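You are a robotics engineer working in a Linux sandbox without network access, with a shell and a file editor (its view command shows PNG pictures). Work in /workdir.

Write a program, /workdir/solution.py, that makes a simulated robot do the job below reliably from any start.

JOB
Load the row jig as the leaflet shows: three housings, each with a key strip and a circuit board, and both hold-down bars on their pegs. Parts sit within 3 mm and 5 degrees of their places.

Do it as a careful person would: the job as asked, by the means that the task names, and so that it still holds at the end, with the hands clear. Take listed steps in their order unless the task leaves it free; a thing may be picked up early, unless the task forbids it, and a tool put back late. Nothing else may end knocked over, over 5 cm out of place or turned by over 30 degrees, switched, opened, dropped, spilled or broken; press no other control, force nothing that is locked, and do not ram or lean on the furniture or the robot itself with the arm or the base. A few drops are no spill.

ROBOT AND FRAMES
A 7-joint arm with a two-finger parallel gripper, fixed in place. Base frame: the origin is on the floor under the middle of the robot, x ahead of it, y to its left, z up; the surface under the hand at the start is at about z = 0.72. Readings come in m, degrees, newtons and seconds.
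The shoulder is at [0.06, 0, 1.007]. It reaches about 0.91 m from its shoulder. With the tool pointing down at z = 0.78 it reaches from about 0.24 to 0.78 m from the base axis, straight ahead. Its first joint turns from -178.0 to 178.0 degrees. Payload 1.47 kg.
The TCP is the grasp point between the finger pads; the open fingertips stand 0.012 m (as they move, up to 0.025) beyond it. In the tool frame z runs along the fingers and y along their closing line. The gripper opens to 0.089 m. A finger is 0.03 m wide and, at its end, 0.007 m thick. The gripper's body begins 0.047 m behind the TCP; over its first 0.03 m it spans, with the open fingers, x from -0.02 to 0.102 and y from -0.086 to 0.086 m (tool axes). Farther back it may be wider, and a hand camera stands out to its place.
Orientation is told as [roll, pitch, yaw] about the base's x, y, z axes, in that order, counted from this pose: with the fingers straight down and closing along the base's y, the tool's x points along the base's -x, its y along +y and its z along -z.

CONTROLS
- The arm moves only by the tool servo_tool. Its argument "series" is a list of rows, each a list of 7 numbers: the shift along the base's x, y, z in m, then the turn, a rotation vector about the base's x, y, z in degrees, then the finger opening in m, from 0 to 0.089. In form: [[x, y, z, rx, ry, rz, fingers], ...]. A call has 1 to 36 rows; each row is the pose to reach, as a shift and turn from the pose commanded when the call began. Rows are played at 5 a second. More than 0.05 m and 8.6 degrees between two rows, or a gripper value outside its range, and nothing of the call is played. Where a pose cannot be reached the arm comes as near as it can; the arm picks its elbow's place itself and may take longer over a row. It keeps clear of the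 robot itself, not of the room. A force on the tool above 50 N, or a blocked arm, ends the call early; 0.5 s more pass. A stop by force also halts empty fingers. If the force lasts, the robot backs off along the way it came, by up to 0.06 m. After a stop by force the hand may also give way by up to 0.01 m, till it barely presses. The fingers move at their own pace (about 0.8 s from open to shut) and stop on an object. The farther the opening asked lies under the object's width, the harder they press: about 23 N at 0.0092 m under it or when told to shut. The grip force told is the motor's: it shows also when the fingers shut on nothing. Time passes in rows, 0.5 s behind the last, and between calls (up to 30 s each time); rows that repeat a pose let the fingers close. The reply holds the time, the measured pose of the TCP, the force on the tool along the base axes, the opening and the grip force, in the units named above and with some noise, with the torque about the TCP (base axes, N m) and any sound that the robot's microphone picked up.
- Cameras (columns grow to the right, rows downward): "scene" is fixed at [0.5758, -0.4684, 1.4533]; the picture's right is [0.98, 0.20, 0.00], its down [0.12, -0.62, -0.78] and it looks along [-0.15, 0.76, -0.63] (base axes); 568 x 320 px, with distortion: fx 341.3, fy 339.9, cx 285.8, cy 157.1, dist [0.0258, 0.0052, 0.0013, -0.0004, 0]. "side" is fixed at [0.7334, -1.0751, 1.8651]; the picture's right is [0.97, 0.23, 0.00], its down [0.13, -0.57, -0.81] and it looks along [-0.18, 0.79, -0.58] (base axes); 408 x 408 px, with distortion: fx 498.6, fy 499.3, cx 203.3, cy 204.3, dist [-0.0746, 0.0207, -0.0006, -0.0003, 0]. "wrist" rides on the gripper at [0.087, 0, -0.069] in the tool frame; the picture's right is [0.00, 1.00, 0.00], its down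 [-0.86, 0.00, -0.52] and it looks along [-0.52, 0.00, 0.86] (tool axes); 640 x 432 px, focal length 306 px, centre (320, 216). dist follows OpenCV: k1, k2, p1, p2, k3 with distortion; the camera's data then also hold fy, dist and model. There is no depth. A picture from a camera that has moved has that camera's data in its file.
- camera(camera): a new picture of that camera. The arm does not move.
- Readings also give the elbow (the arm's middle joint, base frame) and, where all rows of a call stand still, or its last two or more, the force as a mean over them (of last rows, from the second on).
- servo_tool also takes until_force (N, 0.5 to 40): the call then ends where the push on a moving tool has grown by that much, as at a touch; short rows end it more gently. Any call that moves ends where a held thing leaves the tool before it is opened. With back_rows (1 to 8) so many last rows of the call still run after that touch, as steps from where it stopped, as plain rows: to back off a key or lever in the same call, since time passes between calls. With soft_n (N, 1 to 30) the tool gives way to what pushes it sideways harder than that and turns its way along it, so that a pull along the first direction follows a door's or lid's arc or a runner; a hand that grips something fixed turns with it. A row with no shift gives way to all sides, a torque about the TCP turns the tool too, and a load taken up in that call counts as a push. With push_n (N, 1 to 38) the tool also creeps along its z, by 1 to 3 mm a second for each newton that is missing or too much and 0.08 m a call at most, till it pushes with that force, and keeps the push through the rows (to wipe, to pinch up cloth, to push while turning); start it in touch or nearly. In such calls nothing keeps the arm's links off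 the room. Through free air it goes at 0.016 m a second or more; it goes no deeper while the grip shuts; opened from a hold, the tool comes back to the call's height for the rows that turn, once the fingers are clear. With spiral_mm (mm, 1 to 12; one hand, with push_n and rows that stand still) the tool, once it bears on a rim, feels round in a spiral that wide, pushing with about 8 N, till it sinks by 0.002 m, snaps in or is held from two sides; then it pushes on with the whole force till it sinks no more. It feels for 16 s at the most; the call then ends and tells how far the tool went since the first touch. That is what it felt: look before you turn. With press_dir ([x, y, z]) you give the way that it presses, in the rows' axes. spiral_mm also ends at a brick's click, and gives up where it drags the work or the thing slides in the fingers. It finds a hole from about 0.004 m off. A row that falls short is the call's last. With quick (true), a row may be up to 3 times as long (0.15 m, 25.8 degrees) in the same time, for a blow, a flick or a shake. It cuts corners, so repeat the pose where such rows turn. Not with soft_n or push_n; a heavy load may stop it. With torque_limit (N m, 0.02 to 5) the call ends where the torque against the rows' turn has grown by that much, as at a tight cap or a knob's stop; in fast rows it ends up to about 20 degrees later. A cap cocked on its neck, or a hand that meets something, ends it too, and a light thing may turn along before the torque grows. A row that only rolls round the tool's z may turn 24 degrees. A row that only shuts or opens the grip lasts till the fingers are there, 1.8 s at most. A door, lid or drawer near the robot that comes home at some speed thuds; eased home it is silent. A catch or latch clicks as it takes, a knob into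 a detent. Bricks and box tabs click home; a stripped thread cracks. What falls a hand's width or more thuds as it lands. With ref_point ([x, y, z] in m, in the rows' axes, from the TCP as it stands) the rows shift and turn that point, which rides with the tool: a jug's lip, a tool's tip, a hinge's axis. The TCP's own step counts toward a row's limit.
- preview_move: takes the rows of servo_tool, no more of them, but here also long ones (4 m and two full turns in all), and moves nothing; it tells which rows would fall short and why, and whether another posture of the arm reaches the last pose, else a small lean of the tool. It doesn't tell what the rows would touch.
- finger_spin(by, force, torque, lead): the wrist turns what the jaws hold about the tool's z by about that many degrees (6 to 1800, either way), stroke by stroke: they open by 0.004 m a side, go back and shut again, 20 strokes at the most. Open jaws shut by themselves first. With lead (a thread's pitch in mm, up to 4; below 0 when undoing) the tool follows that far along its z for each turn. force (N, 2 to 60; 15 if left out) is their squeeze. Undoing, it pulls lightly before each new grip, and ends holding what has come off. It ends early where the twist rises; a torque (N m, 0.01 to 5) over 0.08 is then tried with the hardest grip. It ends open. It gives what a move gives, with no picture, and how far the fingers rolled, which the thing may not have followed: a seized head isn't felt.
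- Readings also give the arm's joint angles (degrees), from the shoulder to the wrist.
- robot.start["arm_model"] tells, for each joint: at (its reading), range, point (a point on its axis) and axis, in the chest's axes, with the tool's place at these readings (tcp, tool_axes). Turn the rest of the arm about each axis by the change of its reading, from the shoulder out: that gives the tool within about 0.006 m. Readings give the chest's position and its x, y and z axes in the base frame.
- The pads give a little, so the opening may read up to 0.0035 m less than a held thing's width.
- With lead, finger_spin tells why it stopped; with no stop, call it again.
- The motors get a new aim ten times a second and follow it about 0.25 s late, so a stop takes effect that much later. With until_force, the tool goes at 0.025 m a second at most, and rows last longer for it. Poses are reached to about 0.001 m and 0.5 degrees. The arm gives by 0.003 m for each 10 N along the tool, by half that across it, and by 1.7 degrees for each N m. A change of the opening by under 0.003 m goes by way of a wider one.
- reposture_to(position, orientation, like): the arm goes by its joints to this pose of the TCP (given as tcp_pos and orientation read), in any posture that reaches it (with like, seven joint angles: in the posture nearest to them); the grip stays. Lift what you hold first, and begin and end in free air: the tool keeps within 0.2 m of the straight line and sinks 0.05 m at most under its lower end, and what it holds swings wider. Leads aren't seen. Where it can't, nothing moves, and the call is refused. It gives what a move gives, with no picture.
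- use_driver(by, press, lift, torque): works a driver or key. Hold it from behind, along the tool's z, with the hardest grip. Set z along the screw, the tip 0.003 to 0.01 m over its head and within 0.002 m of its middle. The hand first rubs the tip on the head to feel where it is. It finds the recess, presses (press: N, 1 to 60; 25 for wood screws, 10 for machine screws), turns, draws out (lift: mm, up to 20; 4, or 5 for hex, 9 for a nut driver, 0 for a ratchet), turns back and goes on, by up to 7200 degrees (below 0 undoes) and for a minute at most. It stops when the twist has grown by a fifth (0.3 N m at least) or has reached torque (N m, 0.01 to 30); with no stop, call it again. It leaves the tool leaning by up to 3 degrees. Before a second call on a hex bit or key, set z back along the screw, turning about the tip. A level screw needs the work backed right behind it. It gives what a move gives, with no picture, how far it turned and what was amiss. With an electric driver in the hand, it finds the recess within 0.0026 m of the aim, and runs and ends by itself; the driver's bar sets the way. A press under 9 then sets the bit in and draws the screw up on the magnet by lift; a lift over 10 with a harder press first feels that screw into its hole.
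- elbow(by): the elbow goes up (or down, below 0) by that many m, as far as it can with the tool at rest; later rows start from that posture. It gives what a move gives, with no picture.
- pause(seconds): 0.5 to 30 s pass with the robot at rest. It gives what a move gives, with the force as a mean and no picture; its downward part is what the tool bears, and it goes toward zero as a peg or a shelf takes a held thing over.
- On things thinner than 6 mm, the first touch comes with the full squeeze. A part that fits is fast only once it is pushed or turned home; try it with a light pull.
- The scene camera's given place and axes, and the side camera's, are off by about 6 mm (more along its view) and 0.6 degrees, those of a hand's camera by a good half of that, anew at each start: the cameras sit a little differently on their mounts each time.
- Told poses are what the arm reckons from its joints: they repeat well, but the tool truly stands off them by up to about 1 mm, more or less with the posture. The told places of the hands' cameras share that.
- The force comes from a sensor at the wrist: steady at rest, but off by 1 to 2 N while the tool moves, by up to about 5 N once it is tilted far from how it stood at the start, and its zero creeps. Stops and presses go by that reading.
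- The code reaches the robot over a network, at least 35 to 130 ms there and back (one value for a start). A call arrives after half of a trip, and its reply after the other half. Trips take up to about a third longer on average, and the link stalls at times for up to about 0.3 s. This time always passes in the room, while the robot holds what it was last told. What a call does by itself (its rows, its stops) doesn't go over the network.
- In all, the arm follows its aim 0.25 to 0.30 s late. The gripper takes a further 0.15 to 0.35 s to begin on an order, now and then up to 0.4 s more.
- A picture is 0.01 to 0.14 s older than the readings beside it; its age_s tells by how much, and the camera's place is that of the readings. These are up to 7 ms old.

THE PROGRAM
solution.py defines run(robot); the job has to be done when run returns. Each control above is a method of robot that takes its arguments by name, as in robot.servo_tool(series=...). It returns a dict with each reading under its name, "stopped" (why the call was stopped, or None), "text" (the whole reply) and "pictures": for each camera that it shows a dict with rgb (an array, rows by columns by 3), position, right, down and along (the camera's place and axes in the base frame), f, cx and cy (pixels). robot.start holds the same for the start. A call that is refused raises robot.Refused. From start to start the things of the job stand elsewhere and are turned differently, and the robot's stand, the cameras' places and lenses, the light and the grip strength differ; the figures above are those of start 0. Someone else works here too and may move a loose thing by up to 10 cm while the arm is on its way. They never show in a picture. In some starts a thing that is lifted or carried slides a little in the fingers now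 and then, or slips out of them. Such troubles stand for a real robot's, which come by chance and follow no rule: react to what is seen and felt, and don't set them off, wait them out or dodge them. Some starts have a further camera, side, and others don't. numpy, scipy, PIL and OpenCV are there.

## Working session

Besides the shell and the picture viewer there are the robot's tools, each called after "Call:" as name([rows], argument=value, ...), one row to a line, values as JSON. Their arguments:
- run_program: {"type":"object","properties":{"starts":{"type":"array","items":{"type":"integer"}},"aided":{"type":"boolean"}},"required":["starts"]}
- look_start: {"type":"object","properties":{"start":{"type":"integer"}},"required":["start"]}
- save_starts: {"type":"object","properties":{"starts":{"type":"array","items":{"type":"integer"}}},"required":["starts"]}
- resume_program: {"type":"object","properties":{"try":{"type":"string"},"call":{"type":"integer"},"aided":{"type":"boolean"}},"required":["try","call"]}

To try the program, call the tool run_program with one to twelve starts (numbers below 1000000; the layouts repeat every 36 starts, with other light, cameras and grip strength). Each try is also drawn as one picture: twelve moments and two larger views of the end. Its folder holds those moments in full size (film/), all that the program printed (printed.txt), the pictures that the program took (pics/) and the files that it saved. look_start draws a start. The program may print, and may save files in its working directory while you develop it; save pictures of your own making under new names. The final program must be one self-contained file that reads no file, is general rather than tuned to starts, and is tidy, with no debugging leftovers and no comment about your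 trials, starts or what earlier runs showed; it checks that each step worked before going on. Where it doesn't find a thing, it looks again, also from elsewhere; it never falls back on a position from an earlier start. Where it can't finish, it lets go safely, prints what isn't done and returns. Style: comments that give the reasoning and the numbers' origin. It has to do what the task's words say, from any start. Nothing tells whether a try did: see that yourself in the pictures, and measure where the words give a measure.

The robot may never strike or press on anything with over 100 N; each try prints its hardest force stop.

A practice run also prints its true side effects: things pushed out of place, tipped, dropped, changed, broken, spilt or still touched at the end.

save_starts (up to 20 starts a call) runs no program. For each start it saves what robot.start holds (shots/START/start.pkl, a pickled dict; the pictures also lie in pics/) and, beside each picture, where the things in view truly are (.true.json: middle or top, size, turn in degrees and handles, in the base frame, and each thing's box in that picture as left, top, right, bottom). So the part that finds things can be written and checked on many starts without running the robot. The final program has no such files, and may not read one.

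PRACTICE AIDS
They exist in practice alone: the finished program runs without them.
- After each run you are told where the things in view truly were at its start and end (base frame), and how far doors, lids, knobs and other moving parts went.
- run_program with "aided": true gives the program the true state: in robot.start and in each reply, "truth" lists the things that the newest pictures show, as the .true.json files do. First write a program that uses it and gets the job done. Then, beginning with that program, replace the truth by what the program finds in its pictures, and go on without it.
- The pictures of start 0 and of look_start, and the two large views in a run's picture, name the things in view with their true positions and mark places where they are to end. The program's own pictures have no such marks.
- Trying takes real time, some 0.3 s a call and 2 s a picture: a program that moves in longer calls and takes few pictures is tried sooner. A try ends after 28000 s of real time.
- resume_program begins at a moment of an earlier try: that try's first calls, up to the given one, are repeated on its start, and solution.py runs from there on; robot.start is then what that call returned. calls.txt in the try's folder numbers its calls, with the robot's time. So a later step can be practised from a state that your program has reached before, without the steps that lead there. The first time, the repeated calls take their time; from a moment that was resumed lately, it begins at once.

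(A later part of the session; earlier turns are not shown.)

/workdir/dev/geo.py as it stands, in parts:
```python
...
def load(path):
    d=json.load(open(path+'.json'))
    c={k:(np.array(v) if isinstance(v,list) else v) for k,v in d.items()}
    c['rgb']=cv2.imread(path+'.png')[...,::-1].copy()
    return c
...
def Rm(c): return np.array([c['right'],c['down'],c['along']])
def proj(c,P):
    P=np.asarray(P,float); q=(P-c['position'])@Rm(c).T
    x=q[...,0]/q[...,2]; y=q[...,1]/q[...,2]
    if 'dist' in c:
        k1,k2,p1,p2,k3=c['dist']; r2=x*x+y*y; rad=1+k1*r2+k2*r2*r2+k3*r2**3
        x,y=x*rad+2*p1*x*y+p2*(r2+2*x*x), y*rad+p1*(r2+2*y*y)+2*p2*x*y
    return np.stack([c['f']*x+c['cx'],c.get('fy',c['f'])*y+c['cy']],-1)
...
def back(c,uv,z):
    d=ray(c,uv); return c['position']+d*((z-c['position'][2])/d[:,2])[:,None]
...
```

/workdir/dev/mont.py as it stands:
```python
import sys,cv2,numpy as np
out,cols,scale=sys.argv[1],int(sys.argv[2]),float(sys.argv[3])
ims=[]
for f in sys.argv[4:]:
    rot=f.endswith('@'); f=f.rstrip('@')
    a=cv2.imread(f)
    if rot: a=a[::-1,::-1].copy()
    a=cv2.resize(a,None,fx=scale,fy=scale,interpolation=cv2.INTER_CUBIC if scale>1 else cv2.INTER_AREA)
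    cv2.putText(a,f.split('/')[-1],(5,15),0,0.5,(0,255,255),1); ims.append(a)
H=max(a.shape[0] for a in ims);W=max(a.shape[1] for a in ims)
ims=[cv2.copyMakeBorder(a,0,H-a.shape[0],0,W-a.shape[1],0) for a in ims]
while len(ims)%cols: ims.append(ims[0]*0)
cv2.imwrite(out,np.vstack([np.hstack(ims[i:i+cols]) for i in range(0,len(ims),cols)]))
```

```bash
cd /workdir/runs/005_start11; cut -c1-230 printed.txt | head -62; ls pics/*wrist.png | wc -l
```

```text
go [ 0.42 -0.2   1.  ] [0, 0, 0] 0.089 -> [0.4198, -0.1998, 1.0006] [0.0, 0.0, 0.0] 0.0889 [-0.1, 0.2, -0.1] [-64.3, -14.6, 32.2, 124.2, 8.3, 68.5, 144.0] None []
post [0.42, -0.07, 0.95] [0, 0, 90] [-11. -19.   0. 139.  -0.  60.  79.] -> time_s: 3.8
tcp_pos: [0.42, -0.0704, 0.9498]
orientation: [-0.2, 0.0, 90.1]
contact_force: [-0.1, 0.1, 0.1]
wrist_torque: [-0.01, -0.01, 0.0]
opening: 0.0889
finger_force: 0.0
joint angles: [-11.3, -18.9, 0.2, 139.0, 0.1, 59.7, 78.7]
elbow: [0.016, 0.0091, 1.3009]
chest position: [0.0001, 0.0, 1.0069]
chest axes: [[1.0, 0.0, 0.0], [0.0, 1.0, 0.0], [0.0, 0.0, 1.0]]
go [ 0.42   -0.0733  0.9471] [0, 6, 90] 0.089 -> [0.4202, -0.0728, 0.9475] [0.3, 5.9, 89.9] 0.0889 [-0.2, 0.0, 0.2] [-12.0, -18.9, 3.6, 139.7, -5.5, 58.7, 84.3] None []
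go [ 0.4188 -0.0738  0.9471] [0, 6, 135] 0.089 -> [0.4186, -0.0735, 0.9476] [0.0, 5.8, 134.8] 0.0889 [-0.5, -0.1, 0.1] [-5.1, -22.5, -4.4, 143.6, -6.2, 54.4, 39.3] None []
go [ 0.4183 -0.075   0.9471] [0, 6, 180] 0.089 -> [0.418, -0.0744, 0.9472] [0.3, 5.9, -180.0] 0.0889 [0.1, 0.1, 0.5] [3.0, -24.1, -14.3, 144.6, -6.2, 53.1, -6.9] None []
go [ 0.4188 -0.0762  0.9471] [0, 6, -135] 0.089 -> [0.4187, -0.0761, 0.9473] [0.0, 5.9, -134.9] 0.0889 [-0.1, 0.3, 0.1] [12.0, -23.2, -24.9, 142.0, -5.6, 56.1, -53.5] None []
go [ 0.42   -0.0767  0.9471] [0, 6, -90] 0.089 -> [0.4202, -0.0762, 0.9475] [0.2, 6.0, -89.9] 0.0889 [-0.1, 0.1, 0.0] [20.9, -20.9, -33.4, 137.8, -6.2, 61.0, -97.7] None []
go [0.42   0.0018 0.8873] [0, -9, -90] 0.089 -> [0.4201, 0.0026, 0.8867] [0.1, -9.2, -90.0] 0.0889 [-0.6, 0.0, 0.1] [23.1, -14.7, -17.8, 145.6, -17.7, 50.5, -72.6] None []
go [ 0.37   -0.3799  0.7978] [0, 26, -90] 0.089 -> [0.3698, -0.3796, 0.7981] [0.3, 26.0, -90.2] 0.0889 [0.7, 0.3, -0.4] [-22.7, 41.6, -42.8, 97.8, 39.1, 79.8, -170.6] None []
go [ 0.37   -0.32    0.8052] [0, -14, -90] 0.089 -> [0.3697, -0.3193, 0.8053] [0.2, -14.1, -90.2] 0.0889 [-0.5, 0.1, -0.2] [29.3, 22.4, -68.5, 141.6, 25.0, 23.0, -148.3] None []
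go [ 0.52   -0.3799  0.7978] [0, 26, -90] 0.089 -> [0.5201, -0.38, 0.7974] [0.0, 26.1, -90.2] 0.0889 [0.8, 0.1, -0.5] [-27.7, 56.9, -32.9, 65.6, 42.6, 88.6, -153.4] None []
go [ 0.52   -0.32    0.8052] [0, -14, -90] 0.089 -> [0.5197, -0.3199, 0.8052] [0.2, -13.9, -90.1] 0.0889 [-1.0, 0.0, 0.2] [17.9, 40.0, -53.5, 113.1, 31.7, 37.7, -141.0] None []
go [ 0.42 -0.33  0.92] [0, 0, -90] 0.089 -> [0.4201, -0.33, 0.9199] [0.2, 0.0, -90.0] 0.0889 [-0.3, 0.2, -0.2] [22.8, 16.4, -69.7, 117.1, 18.3, 58.3, -146.0] None []
go [ 0.42 -0.33  0.92] [0, 0, 180] 0.089 -> [0.42, -0.3297, 0.9202] [0.3, 0.1, 180.0] 0.0889 [-0.2, 0.3, -0.2] [31.4, 33.1, -84.5, 115.6, 36.5, 65.6, -68.9] None []
go [ 0.3221 -0.332   0.7978] [0, 26, 180] 0.089 -> [0.322, -0.3311, 0.7981] [0.3, 26.1, 179.8] 0.0889 [-0.1, 0.3, 1.1] [12.4, 16.2, -69.3, 144.0, 73.7, 37.4, -117.6] None []
go [ 0.4032 -0.332   0.8168] [0, -19, 180] 0.089 -> [0.403, -0.3319, 0.8171] [0.4, -19.0, 179.7] 0.0889 [0.0, 0.0, -0.5] [18.8, 49.6, -68.8, 109.2, 34.0, 68.3, -64.5] None []
go [ 0.42 -0.33  0.92] [0, 0, 90] 0.089 -> [0.42, -0.3294, 0.9201] [0.1, -0.2, 90.0] 0.0889 [-0.1, 0.0, -0.3] [30.9, 52.1, -93.5, 113.1, 53.4, 78.8, 10.4] None []
go [ 0.37   -0.2841  0.7978] [0, 26, 90] 0.089 -> [0.3701, -0.2841, 0.7984] [0.1, 25.8, 89.9] 0.0889 [-1.0, -0.3, 0.5] [57.2, 68.7, -82.0, 144.5, 79.7, 42.6, 7.8] None []
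go [ 0.37   -0.344   0.8052] [0, -14, 90] 0.089 -> [0.37, -0.3434, 0.8053] [0.1, -14.0, 90.1] 0.0889 [0.1, -0.2, -0.4] [11.7, 54.1, -76.3, 113.8, 59.4, 79.7, -0.9] None []
go [ 0.52   -0.2841  0.7978] [0, 26, 90] 0.089 -> [0.5194, -0.2842, 0.7981] [0.0, 26.0, 90.1] 0.0889 [-1.1, -0.1, 0.6] [45.8, 74.6, -79.2, 117.7, 69.1, 49.6, 26.5] None []
go [ 0.52   -0.344   0.8052] [0, -14, 90] 0.089 -> [0.5198, -0.3435, 0.8055] [0.1, -13.8, 90.0] 0.0889 [0.4, 0.5, -0.2] [4.0, 62.1, -68.2, 86.5, 63.4, 85.8, 17.0] None []
go [ 0.415  -0.486   0.8623] [0, 11, 90] 0.089 -> [0.4144, -0.4855, 0.8627] [0.2, 11.2, 90.1] 0.0889 [-0.7, 0.2, 0.1] [5.8, 62.7, -80.0, 98.8, 63.1, 66.0, 2.5] None []
go [ 0.415  -0.5599  0.8056] [0, -24, 90] 0.089 -> [0.415, -0.5458, 0.8145] [0.1, -18.3, 90.0] 0.0889 [0.8, 0.3, -0.5] [-50.3, 78.2, -56.5, 24.1, 61.0, 105.3, 20.5] None []
go [ 0.42 -0.2   0.92] [0, 0, 90] 0.089 -> [0.4193, -0.186, 0.9288] [0.1, 5.7, 89.9] 0.0889 [0.0, 0.2, 0.3] [66.6, 59.9, -108.7, 131.9, 53.5, 77.4, 22.4] None []
go [0.29   0.0047 0.7984] [0, -24, 90] 0.089 -> [0.2888, 0.0184, 0.8071] [0.0, -18.3, 89.9] 0.0889 [0.8, 0.4, -0.4] [107.4, 65.9, -111.2, 167.9, 73.2, 86.9, 27.6] None []
go [0.29   0.0724 0.7892] [0, 16, 90] 0.089 -> [0.2894, 0.0863, 0.798] [0.1, 21.8, 90.0] 0.0889 [-0.8, -0.3, 0.3] [139.7, 101.8, -92.8, 157.1, 71.2, 95.1, 69.9] None []
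go [0.38   0.0047 0.7984] [0, -24, 90] 0.089 -> [0.3801, 0.0182, 0.8078] [0.2, -18.6, 89.9] 0.0889 [0.3, 0.5, -0.3] [87.2, 72.3, -99.6, 150.2, 81.2, 96.0, 26.8] None []
go [0.38   0.0724 0.7892] [0, 16, 90] 0.089 -> [0.3797, 0.0863, 0.7983] [0.0, 21.8, 89.7] 0.0889 [-0.8, -0.1, 0.4] [117.8, 95.8, -92.7, 143.1, 71.6, 86.9, 64.6] None []
go [0.55   0.0047 0.7984] [0, -24, 90] 0.089 -> [0.5494, 0.0187, 0.8072] [0.1, -18.5, 90.1] 0.0889 [0.8, 0.4, -0.8] [62.3, 72.9, -88.7, 116.2, 86.2, 96.3, 37.1] None []
go [0.55   0.0724 0.7892] [0, 16, 90] 0.089 -> [0.5498, 0.085, 0.7983] [0.1, 21.7, 90.0] 0.0889 [-0.9, 0.0, 0.4] [84.5, 93.4, -93.3, 110.5, 72.5, 84.9, 64.3] None []
go [0.42 0.2  0.92] [0, 0, 90] 0.089 -> [0.4191, 0.2133, 0.9297] [0.0, 5.6, 90.0] 0.0889 [-0.3, -0.1, -0.2] [108.8, 82.1, -111.9, 122.2, 65.7, 102.1, 71.5] None []
go [0.434  0.2384 0.7818] [0, 6, 90] 0.089 -> [0.4334, 0.2514, 0.7908] [0.0, 11.7, 89.8] 0.0889 [-0.7, 0.3, 0.1] [109.9, 92.3, -94.5, 119.3, 78.2, 93.1, 80.0] None []
go [0.434  0.3084 0.7818] [0, 6, 90] 0.089 -> [0.4335, 0.3216, 0.7908] [0.0, 11.7, 89.8] 0.0889 [-0.2, 0.1, 0.2] [108.5, 91.8, -94.7, 108.5, 78.4, 95.0, 89.3] None []
go [0.434  0.3784 0.7818] [0, 6, 90] 0.089 -> [0.4332, 0.3918, 0.7909] [0.0, 11.7, 89.8] 0.0889 [-0.6, 0.0, 0.0] [105.0, 90.7, -94.6, 95.4, 78.7, 96.5, 98.7] None []
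go [0.434  0.235  0.7952] [0, -14, 90] 0.089 -> [0.4332, 0.249, 0.8039] [0.1, -8.2, 89.8] 0.0889 [0.0, 0.3, -0.5] [108.9, 84.3, -95.0, 129.7, 90.0, 93.2, 69.4] None []
go [0.43 0.24 0.9 ] [0, 0, 180] 0.089 -> [0.4299, 0.2544, 0.9095] [0.3, 5.8, -180.0] 0.0889 [-0.1, 0.2, -0.2] [114.4, 79.6, -107.5, 125.0, 72.4, 92.3, -13.5] None []
go [0.3656 0.17   0.7818] [0, 6, 180] 0.089 -> [0.3656, 0.183, 0.7912] [0.4, 11.8, -179.9] 0.0889 [-0.1, 0.3, 0.5] [133.6, 90.5, -92.3, 152.6, 91.7, 80.2, -19.4] None []
go [0.3656 0.24   0.7818] [0, 6, 180] 0.089 -> [0.3658, 0.253, 0.7912] [0.4, 11.7, -179.9] 0.0889 [0.0, 0.2, 0.2] [134.5, 92.9, -92.5, 143.8, 91.3, 82.1, -9.4] None []
go [0.3656 0.31   0.7818] [0, 6, 180] 0.089 -> [0.3653, 0.3232, 0.7913] [0.4, 11.8, -179.9] 0.0889 [-0.1, 0.5, 0.1] [133.0, 93.1, -92.7, 133.5, 90.1, 82.4, -0.4] None []
go [0.4284 0.24   0.7951] [0, -4, 180] 0.089 -> [0.428, 0.2543, 0.8045] [0.0, 1.7, 180.0] 0.0889 [0.0, 0.6, -0.2] [112.4, 86.3, -95.0, 127.4, 84.5, 90.1, -15.3] None []
go [0.4657 0.24   0.8049] [0, -24, 180] 0.089 -> [0.4655, 0.2542, 0.8141] [0.3, -18.5, -179.9] 0.0889 [0.4, 0.1, -0.9] [87.9, 78.3, -90.6, 102.1, 73.5, 105.9, -14.8] None []
go [0.43 0.24 0.9 ] [0, 0, -90] 0.089 -> [0.4292, 0.2539, 0.9091] [0.3, 5.7, -90.2] 0.0889 [0.2, 0.3, -0.5] [112.4, 68.4, -104.6, 124.4, 69.8, 90.3, -104.4] None []
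go [0.434  0.1016 0.7818] [0, 6, -90] 0.089 -> [0.4334, 0.1159, 0.7904] [-0.1, 11.6, -90.2] 0.0889 [0.4, 0.4, -0.4] [98.1, 67.4, -91.0, 140.4, 83.3, 81.1, -132.0] None []
go [0.434  0.1716 0.7818] [0, 6, -90] 0.089 -> [0.4332, 0.1856, 0.7905] [0.3, 11.8, -90.0] 0.0889 [0.3, 0.2, -0.4] [105.1, 68.5, -89.7, 137.1, 85.7, 80.1, -122.2] None []
go [0.434  0.2416 0.7818] [0, 6, -90] 0.089 -> [0.4343, 0.2548, 0.7907] [0.3, 11.8, -90.1] 0.0889 [0.5, 0.0, -0.7] [108.7, 69.6, -87.7, 131.0, 87.1, 79.1, -112.5] None []
go [0.434  0.245  0.7952] [0, -14, -90] 0.089 -> [0.4339, 0.2586, 0.8044] [0.3, -8.5, -90.1] 0.0889 [-0.3, 0.0, -0.1] [110.8, 77.4, -89.9, 120.7, 70.7, 81.9, -98.2] None []
go [0.434  0.4181 0.7977] [0, -39, -90] 0.089 -> [0.4339, 0.4312, 0.8066] [0.3, -33.4, -90.2] 0.0889 [-1.2, 0.1, 0.5] [89.5, 84.6, -85.1, 58.0, 53.7, 105.6, -61.9] None []
go [0.43 0.24 0.9 ] [0, 0, -90] 0.089 -> [0.4294, 0.2546, 0.9089] [0.1, 5.5, -90.2] 0.0889 [0.2, -0.1, -0.4] [113.3, 64.7, -103.3, 124.2, 67.3, 87.3, -103.1] None []
go [0.43 0.24 0.9 ] [0, 0, 0] 0.089 -> [0.4297, 0.2546, 0.909] [0.4, 5.9, -0.1] 0.0889 [0.3, 0.3, -0.3] [111.7, 33.6, -89.0, 119.7, 38.5, 71.0, -175.3] None []
go [0.5024 0.17   0.7818] [0, 6, 0] 0.089 -> [0.502, 0.1828, 0.7914] [0.2, 11.4, -0.1] 0.0889 [0.0, 0.1, -0.5] [51.2, 27.7, -32.8, 114.5, 23.1, 55.1, -175.3] None []
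go [0.5024 0.24   0.7818] [0, 6, 0] 0.089 -> [0.5022, 0.2536, 0.7909] [0.2, 11.4, -0.1] 0.0889 [0.0, -0.3, -0.6] [53.1, 31.6, -28.4, 107.2, 23.7, 57.3, -168.1] None []
go [0.5024 0.31   0.7818] [0, 6, 0] 0.089 -> [0.5018, 0.3234, 0.7904] [0.2, 11.4, -0.1] 0.0889 [0.1, 0.0, -0.4] [55.6, 37.3, -26.1, 97.5, 25.2, 60.7, -161.9] None []
44
```

```bash
cd /workdir/runs/005_start11/pics; python3 /workdir/dev/mont.py /workdir/view/a.png 6 0.47 $(ls *wrist.png | tail -n +2)
```

```text
(no output)
```

View /workdir/view/a.png

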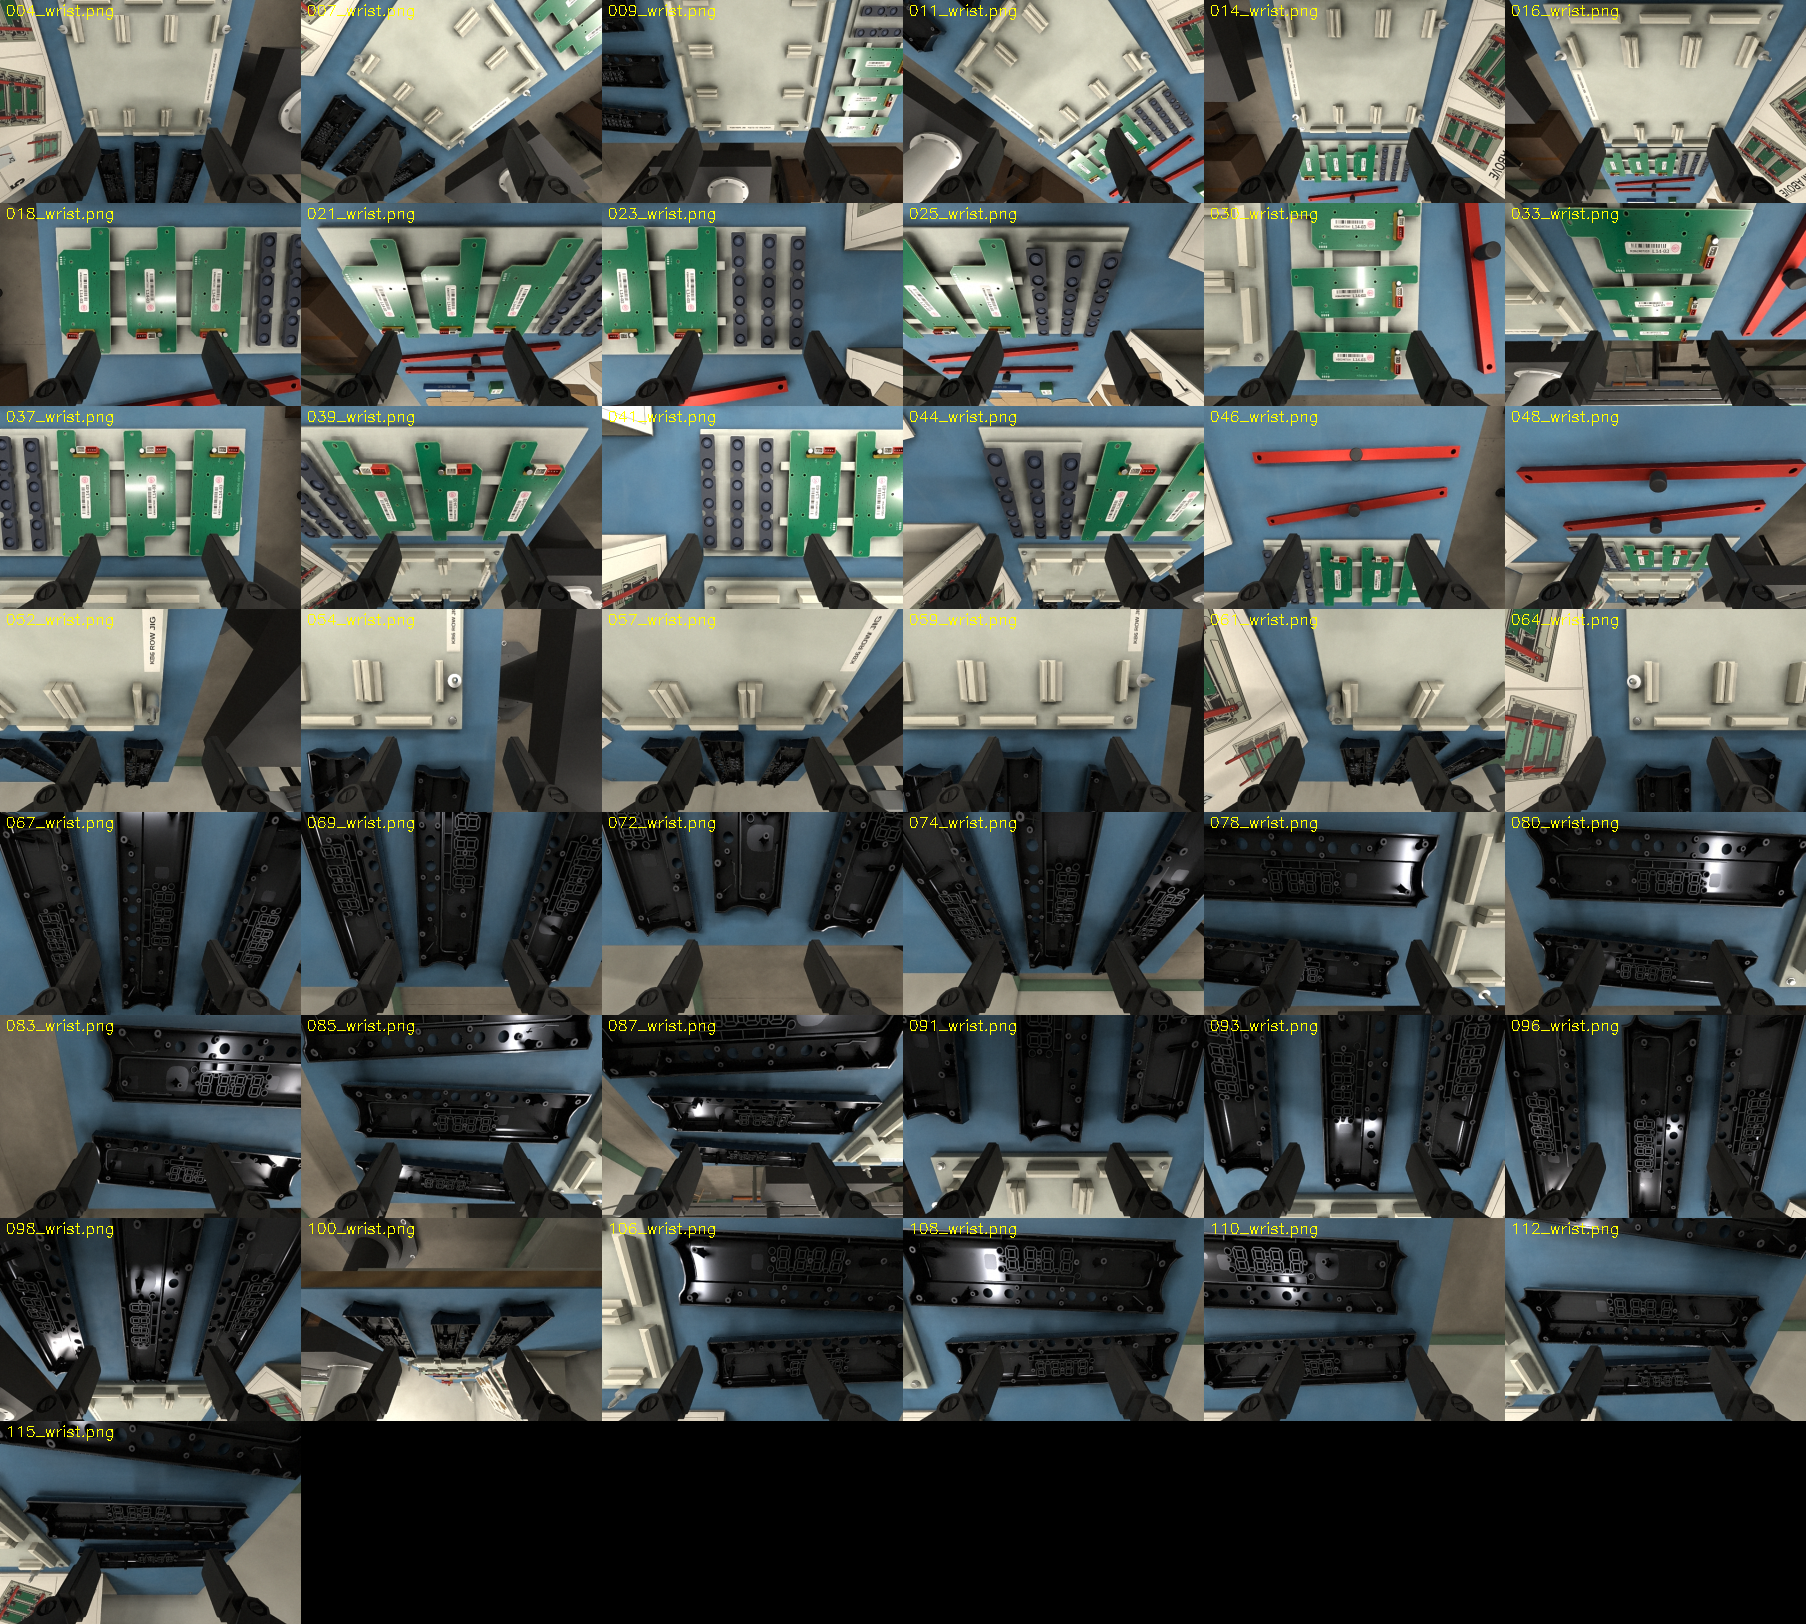

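```bash
cd /workdir/dev; cat > ba.py <<'EOF'
import glob,sys,os
from geo import *
from scipy.spatial.transform import Rotation as Rot
from scipy.optimize import least_squares
from scipy.sparse import lil_matrix
def ortho(c,x0,x1,y0,y1,z,res=0.0005,interp=cv2.INTER_CUBIC):
    # rows: x from x1 down to x0 ; cols: y from y1 down to y0  (as seen from the robot)
    xs=np.arange(x1,x0,-res); ys=np.arange(y1,y0,-res)
    X,Y=np.meshgrid(xs,ys,indexing='ij'); P=np.stack([X,Y,np.full_like(X,z)],-1)
    uv=proj(c,P).astype(np.float32); uv[((P-c['position'])@c['along'])<0.02]=-10
    return cv2.remap(c['rgb'],uv[...,0],uv[...,1],interp),uv
def fmask():
    m=np.ones((432,640),np.uint8)
    p=np.array([[0,432],[40,380],[120,340],[150,270],[195,270],[222,330],[200,432]])
    cv2.fillPoly(m,[p,p*[-1,1]+[640,0]],0); m[415:]=0
    return m
def feats(c):
    ctr=back(c,[(320,170)],0.735)[0]; h=c['position'][2]-0.735
    res=max(0.0004,h/306*0.9); r=res*450
    im,uv=ortho(c,ctr[0]-r,ctr[0]+r,ctr[1]-r,ctr[1]+r,0.735,res)
    m=cv2.remap(fmask(),uv[...,0],uv[...,1],cv2.INTER_NEAREST); m=cv2.erode(m,np.ones((9,9),np.uint8))
    g=cv2.cvtColor(im,cv2.COLOR_RGB2GRAY); g=(255*(g/255.)**0.6).astype(np.uint8)
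    k,d=cv2.SIFT_create(3000,contrastThreshold=0.02,enable_precise_upscale=True).detectAndCompute(g,m)
    ij=np.array([p.pt for p in k],np.float32)
    u=cv2.remap(uv,ij[:,0][None],ij[:,1][None],cv2.INTER_LINEAR)[0]
    sz=np.array([p.size for p in k])*res
    ok=sz<0.008
    return u[ok],d[ok],back(c,u[ok],0.735)
def apply(c,he,d=None,k=(0,0)):
    R=Rm(c).T; p=c['position']+R@he[:3]; R=R@Rot.from_rotvec(he[3:6]).as_matrix()
    if d is not None: p=p+d[:3]; R=Rot.from_rotvec(d[3:6]).as_matrix()@R
    o=dict(c); o.update(position=p,right=R[:,0],down=R[:,1],along=R[:,2],f=c['f']*(1+k[0]))
    return o
if __name__=='__main__':
    run=sys.argv[1]
    names=sorted(f[:-4] for f in glob.glob(run+'/pics/*_wrist.png'))[1:]
    C=[load(n) for n in names]; F=[feats(c) for c in C]
    M=[]
    for i in range(len(C)):
        for j in range(i):
            if np.linalg.norm(C[i]['position']-C[j]['position'])<0.02: continue
            D=np.linalg.norm(F[i][2][:,None]-F[j][2][None],axis=2)<0.025
            if D.sum()<20: continue
            a,b=F[i][1],F[j][1]; S=np.sqrt(np.maximum((a*a).sum(1)[:,None]+(b*b).sum(1)[None]-2*a@b.T,0)); S[~D]=1e3
            o=np.argsort(S,1)[:,:2]; s1=S[np.arange(len(a)),o[:,0]]; s2=S[np.arange(len(a)),o[:,1]]
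            ok=(s1<200)&(s1<0.7*s2)&(S.argmin(0)[o[:,0]]==np.arange(len(a)))
            if ok.sum()>=5: M.append((i,j,F[i][0][ok],F[j][0][o[ok,0]]))
    print(len(M),sum(len(m[2]) for m in M))
    I=np.concatenate([[m[0]]*len(m[2]) for m in M]);J=np.concatenate([[m[1]]*len(m[2]) for m in M])
    U=np.vstack([m[2] for m in M]);V=np.vstack([m[3] for m in M]); n=len(C)
    def res(x,free):
        cs=[apply(c,x[:6]*1e-3,x[10+6*i:16+6*i]*1e-3 if free else None) for i,c in enumerate(C)]
        P=np.array([c['position'] for c in cs]);R=np.array([Rm(c) for c in cs]); f=C[0]['f']*(1+x[6]*1e-3)
        def rr(U,I):
            a=(U-[320+x[8],216+x[9]])/f; a=a*(1+x[7]*1e-3*(a*a).sum(1))[:,None]
            d=np.einsum('ni,nij->nj',np.c_[a,np.ones(len(a))],R[I]); return d/np.linalg.norm(d,axis=1)[:,None]
        a,b=rr(U,I),rr(V,J); t=P[J]-P[I]; t/=np.linalg.norm(t,axis=1)[:,None]
        e=(np.cross(a,b)*t).sum(1)/np.sqrt((np.cross(a,t)**2).sum(1)+(np.cross(b,t)**2).sum(1))*306/0.3
        pr=[x[:3]/5,x[3:6]/10,x[6:8]/30,x[8:10]/1]
        if free: pr.append((x[10:].reshape(-1,6)/[.4,.4,.4,1,1,1]).ravel())
        return np.concatenate([e]+pr)
    x=np.zeros(10)
    for fs in (10,3,1): x=least_squares(res,x,args=(False,),loss='cauchy',f_scale=fs).x; print(np.round(x,2),np.median(abs(res(x,False)))*0.3)
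    x=np.r_[x,np.zeros(6*n)]
    def res2(x):
        r=res(x,True); k=len(U); r[:k]=np.sign(r[:k])*np.sqrt(np.log1p((r[:k]/1.5)**2))*1.5; return r
    x=least_squares(res2,x,max_nfev=25).x
    print(np.round(x[:10],2),np.median(abs(res(x,True)[:len(U)]))*0.3); print(np.round(x[10:].reshape(-1,6).std(0),2))
    out={}
    for i,nm in enumerate(names):
        c=apply(C[i],x[:6]*1e-3,x[10+6*i:16+6*i]*1e-3,(x[6]*1e-3,0)); c['cx']+=x[8]; c['cy']+=x[9]; out[int(os.path.basename(nm)[:3])]=c
    pickle.dump(out,open(run+'/ba.pkl','wb'))
EOF
time python3 ba.py ../runs/005_start11
```

```text
340 12617
[-0.71  0.61 -9.94  0.31  0.07 -0.19 12.18 -0.6  -0.02  1.84] 0.4601463691001029
[-0.9   0.45 -8.14  4.41 -0.    0.05  1.96 -0.52 -0.36  0.29] 0.42932238484998514
[-0.96  0.4  -7.96  4.43  0.07  0.2   0.75 -0.32 -0.46  0.17] 0.42985770186227534
[-0.46  0.9  -8.97  3.48  0.13 -1.31  4.22 -1.3   0.34  1.04] 0.2717915804677088
[0.23 0.21 0.27 0.72 1.13 0.61]
real	2m8.843s
user	2m25.407s
sys	0m13.400s
```

```bash
cd /workdir/dev; sed -i 's|x\[6:8\]/30,x\[8:10\]/1\]|x[6:8]/0.01,(x[8:10]+0.5)/0.01]|' ba.py; time python3 ba.py ../runs/005_start11; cat > vw.py <<'EOF'
from ba import *
def gam(a,g=0.55): return (255*(a/255.)**g).astype(np.uint8)
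def oview(C,ids,o,yaw,u0,u1,v0,v1,z,res=0.00025,g=1.0,grid=0.01,avg=False):
    """ortho view in a local frame: u right, v up (mm labels)"""
    cu,su=np.cos(np.radians(yaw)),np.sin(np.radians(yaw))
    us=np.arange(u0,u1,res); vs=np.arange(v1,v0,-res); U,V=np.meshgrid(us,vs)
    P=np.stack([o[0]+cu*U-su*V,o[1]+su*U+cu*V,np.full_like(U,z)],-1)
    ims=[];ws=[]
    for i in ids:
        c=C[i]; uv=proj(c,P).astype(np.float32)
        ims.append(gam(cv2.remap(c['rgb'],uv[...,0],uv[...,1],cv2.INTER_CUBIC),g)); ws.append(cv2.remap(fmask(),uv[...,0],uv[...,1],cv2.INTER_NEAREST))
    if avg:
        w=np.array(ws)[...,None].astype(float); ims=[((np.array(ims)*w).sum(0)/np.maximum(w.sum(0),1)).astype(np.uint8)]; ids=['avg']
    out=[]
    for i,a in zip(ids,ims):
        a=a[...,::-1].copy()
        for u in np.arange(np.ceil(u0/grid)*grid,u1,grid):
            x=int(round((u-u0)/res)); a[:8,x]=(0,255,255); a[::12,x]=(0,255,255); cv2.putText(a,'%d'%round(u*1000),(x-8,20),0,0.35,(0,255,255),1)
        for v in np.arange(np.ceil(v0/grid)*grid,v1,grid):
            y=min(int(round((v1-v)/res)),a.shape[0]-1); a[y,:8]=(0,255,255); a[y,::12]=(0,255,255); cv2.putText(a,'%d'%round(v*1000),(10,y+4),0,0.35,(0,255,255),1)
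        cv2.putText(a,f'{i} z={z:.4f}',(40,a.shape[0]-6),0,0.5,(0,255,0),1); out.append(a)
    return out
EOF
python3 -c "
from vw import *
C=pickle.load(open('../runs/005_start11/ba.pkl','rb'))
ids=[67,69,72,78,80,83,85,91,93,96,106,108,110,112]
o=[]
for z in (0.723,0.735,0.741,0.748): o+=oview(C,ids,(0.434,0.239),-92,-0.14,0.14,-0.042,0.042,z,0.0002,0.5,avg=True)
cv2.imwrite('../view/a.png',np.vstack(o))
"
```

```text
340 12617
[-0.82  0.54 -9.7   1.02 -0.57 -0.12 11.05 -0.   -0.46  1.49] 0.45539553155808443
[-0.92  0.39 -7.76  5.38 -0.24  0.06  0.   -0.   -0.49 -0.12] 0.42971954540218776
[-0.97  0.37 -7.8   4.68 -0.01  0.21  0.   -0.   -0.5   0.04] 0.4339122369053015
[-0.84  0.41 -7.97  6.   -0.55 -0.83  0.   -0.   -0.5  -0.5 ] 0.2696095926007784
[0.22 0.19 0.24 0.57 0.99 0.48]
real	2m2.750s
user	2m39.059s
sys	0m12.214s
Traceback (most recent call last):
  File "<string>", line 6, in <module>
    for z in (0.723,0.735,0.741,0.748): o+=oview(C,ids,(0.434,0.239),-92,-0.14,0.14,-0.042,0.042,z,0.0002,0.5,avg=True)
                                           ~~~~~^^^^^^^^^^^^^^^^^^^^^^^^^^^^^^^^^^^^^^^^^^^^^^^^^^^^^^^^^^^^^^^^^^^^^^^
  File "/workdir/dev/vw.py", line 18, in oview
    x=int(round((u-u0)/res)); a[:8,x]=(0,255,255); a[::12,x]=(0,255,255); cv2.putText(a,'%d'%round(u*1000),(x-8,20),0,0.35,(0,255,255),1)
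                              ~^^^^^^
IndexError: index 1400 is out of bounds for axis 1 with size 1400
```

View /workdir/view/a.png

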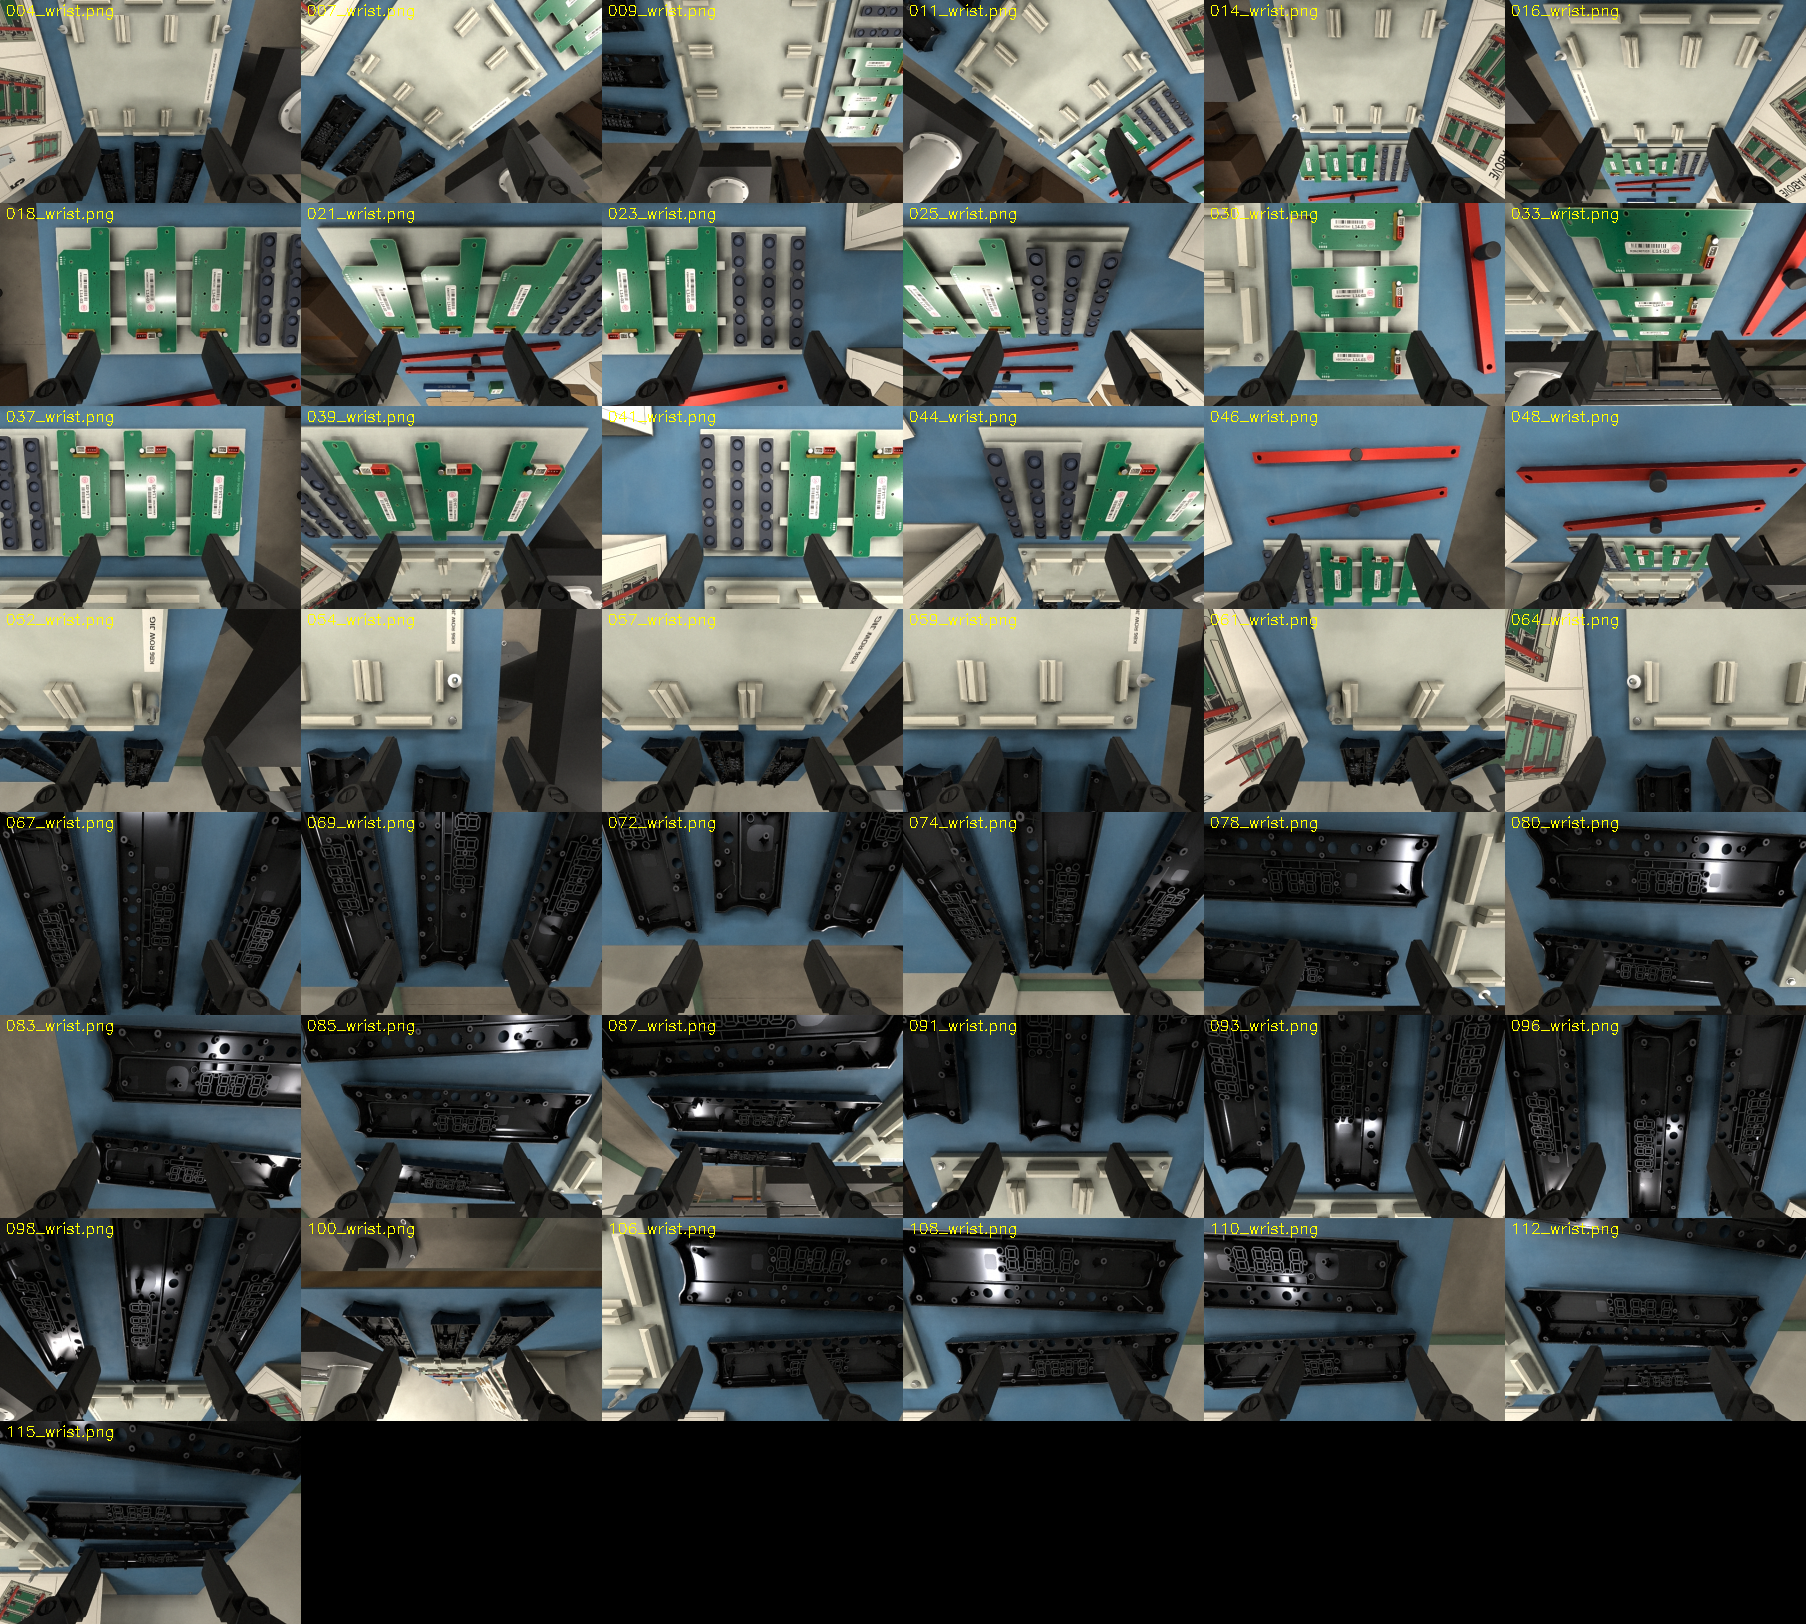

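```bash
cd /workdir/dev; sed -i 's|x=int(round((u-u0)/res)); a|x=min(int(round((u-u0)/res)),a.shape[1]-1); a|' vw.py; rm ../view/a.png
python3 -c "
from vw import *
C=pickle.load(open('../runs/005_start11/ba.pkl','rb'))
ids=[67,69,72,78,80,83,85,91,93,96,106,108,110,112]
o=[]
for z in (0.723,0.733,0.740,0.748): o+=oview(C,ids,(0.434,0.239),-92,-0.14,0.14,-0.042,0.042,z,0.0002,0.5,avg=True)
cv2.imwrite('../view/a.png',np.vstack(o))
"
```

```text
(no output)
```

View /workdir/view/a.png

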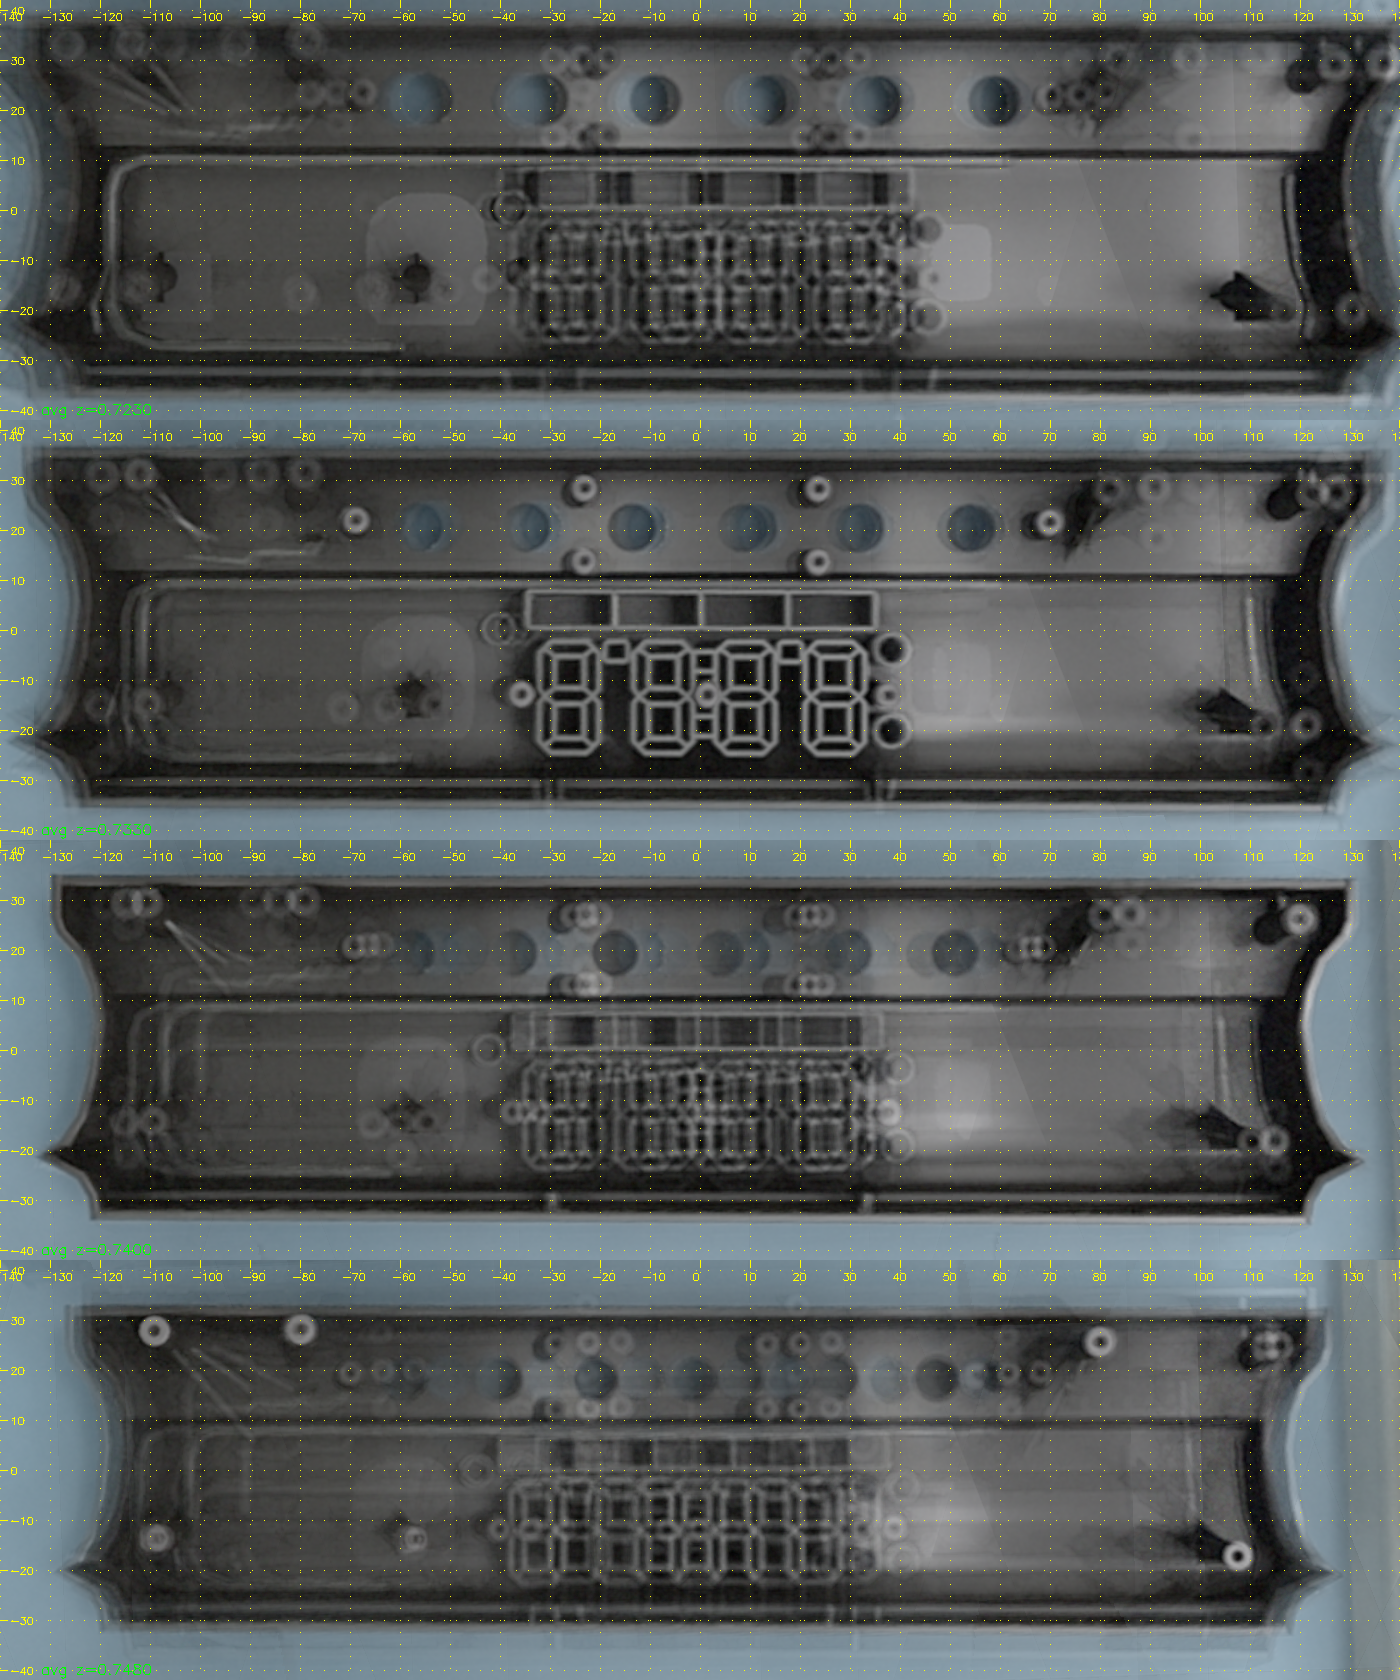

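```bash
cd /workdir/dev; python3 -c "
from vw import *
C=pickle.load(open('../runs/005_start11/ba.pkl','rb'))
ids=[18,21,23,25,30,33,37,39,41,44]
o=[]
for z in (0.7345,0.737,0.744): o+=oview(C,ids,(0.37,-0.332),-89,-0.085,0.085,-0.04,0.04,z,0.0002,0.8,avg=True)
p=[]
for z in (0.733,0.737,0.740): p+=oview(C,[23,25,41,44,21,39],(0.538,-0.333),-90,-0.085,0.085,-0.04,0.04,z,0.0002,0.7,avg=True)
cv2.imwrite('../view/a.png',np.hstack([np.vstack(o),np.vstack(p)]))
"; cd ../runs/005_start11/pics; python3 -c "
import cv2,numpy as np
def cr(n,x0,y0,x1,y1,s): return cv2.resize(cv2.imread(f'{n:03d}_wrist.png')[y0:y1,x0:x1],None,fx=s,fy=s,interpolation=cv2.INTER_CUBIC)
a=np.vstack([np.hstack([cr(44,160,70,400,220,3.5),cr(39,230,70,470,220,3.5)]),np.hstack([cr(57,330,100,570,250,3.5),cr(48,210,110,450,260,3.5)]),np.hstack([cr(52,160,130,400,280,3.5),cr(33,360,20,600,170,3.5)])])
cv2.imwrite('/workdir/view/b.png',a)"
```

```text
(no output)
```

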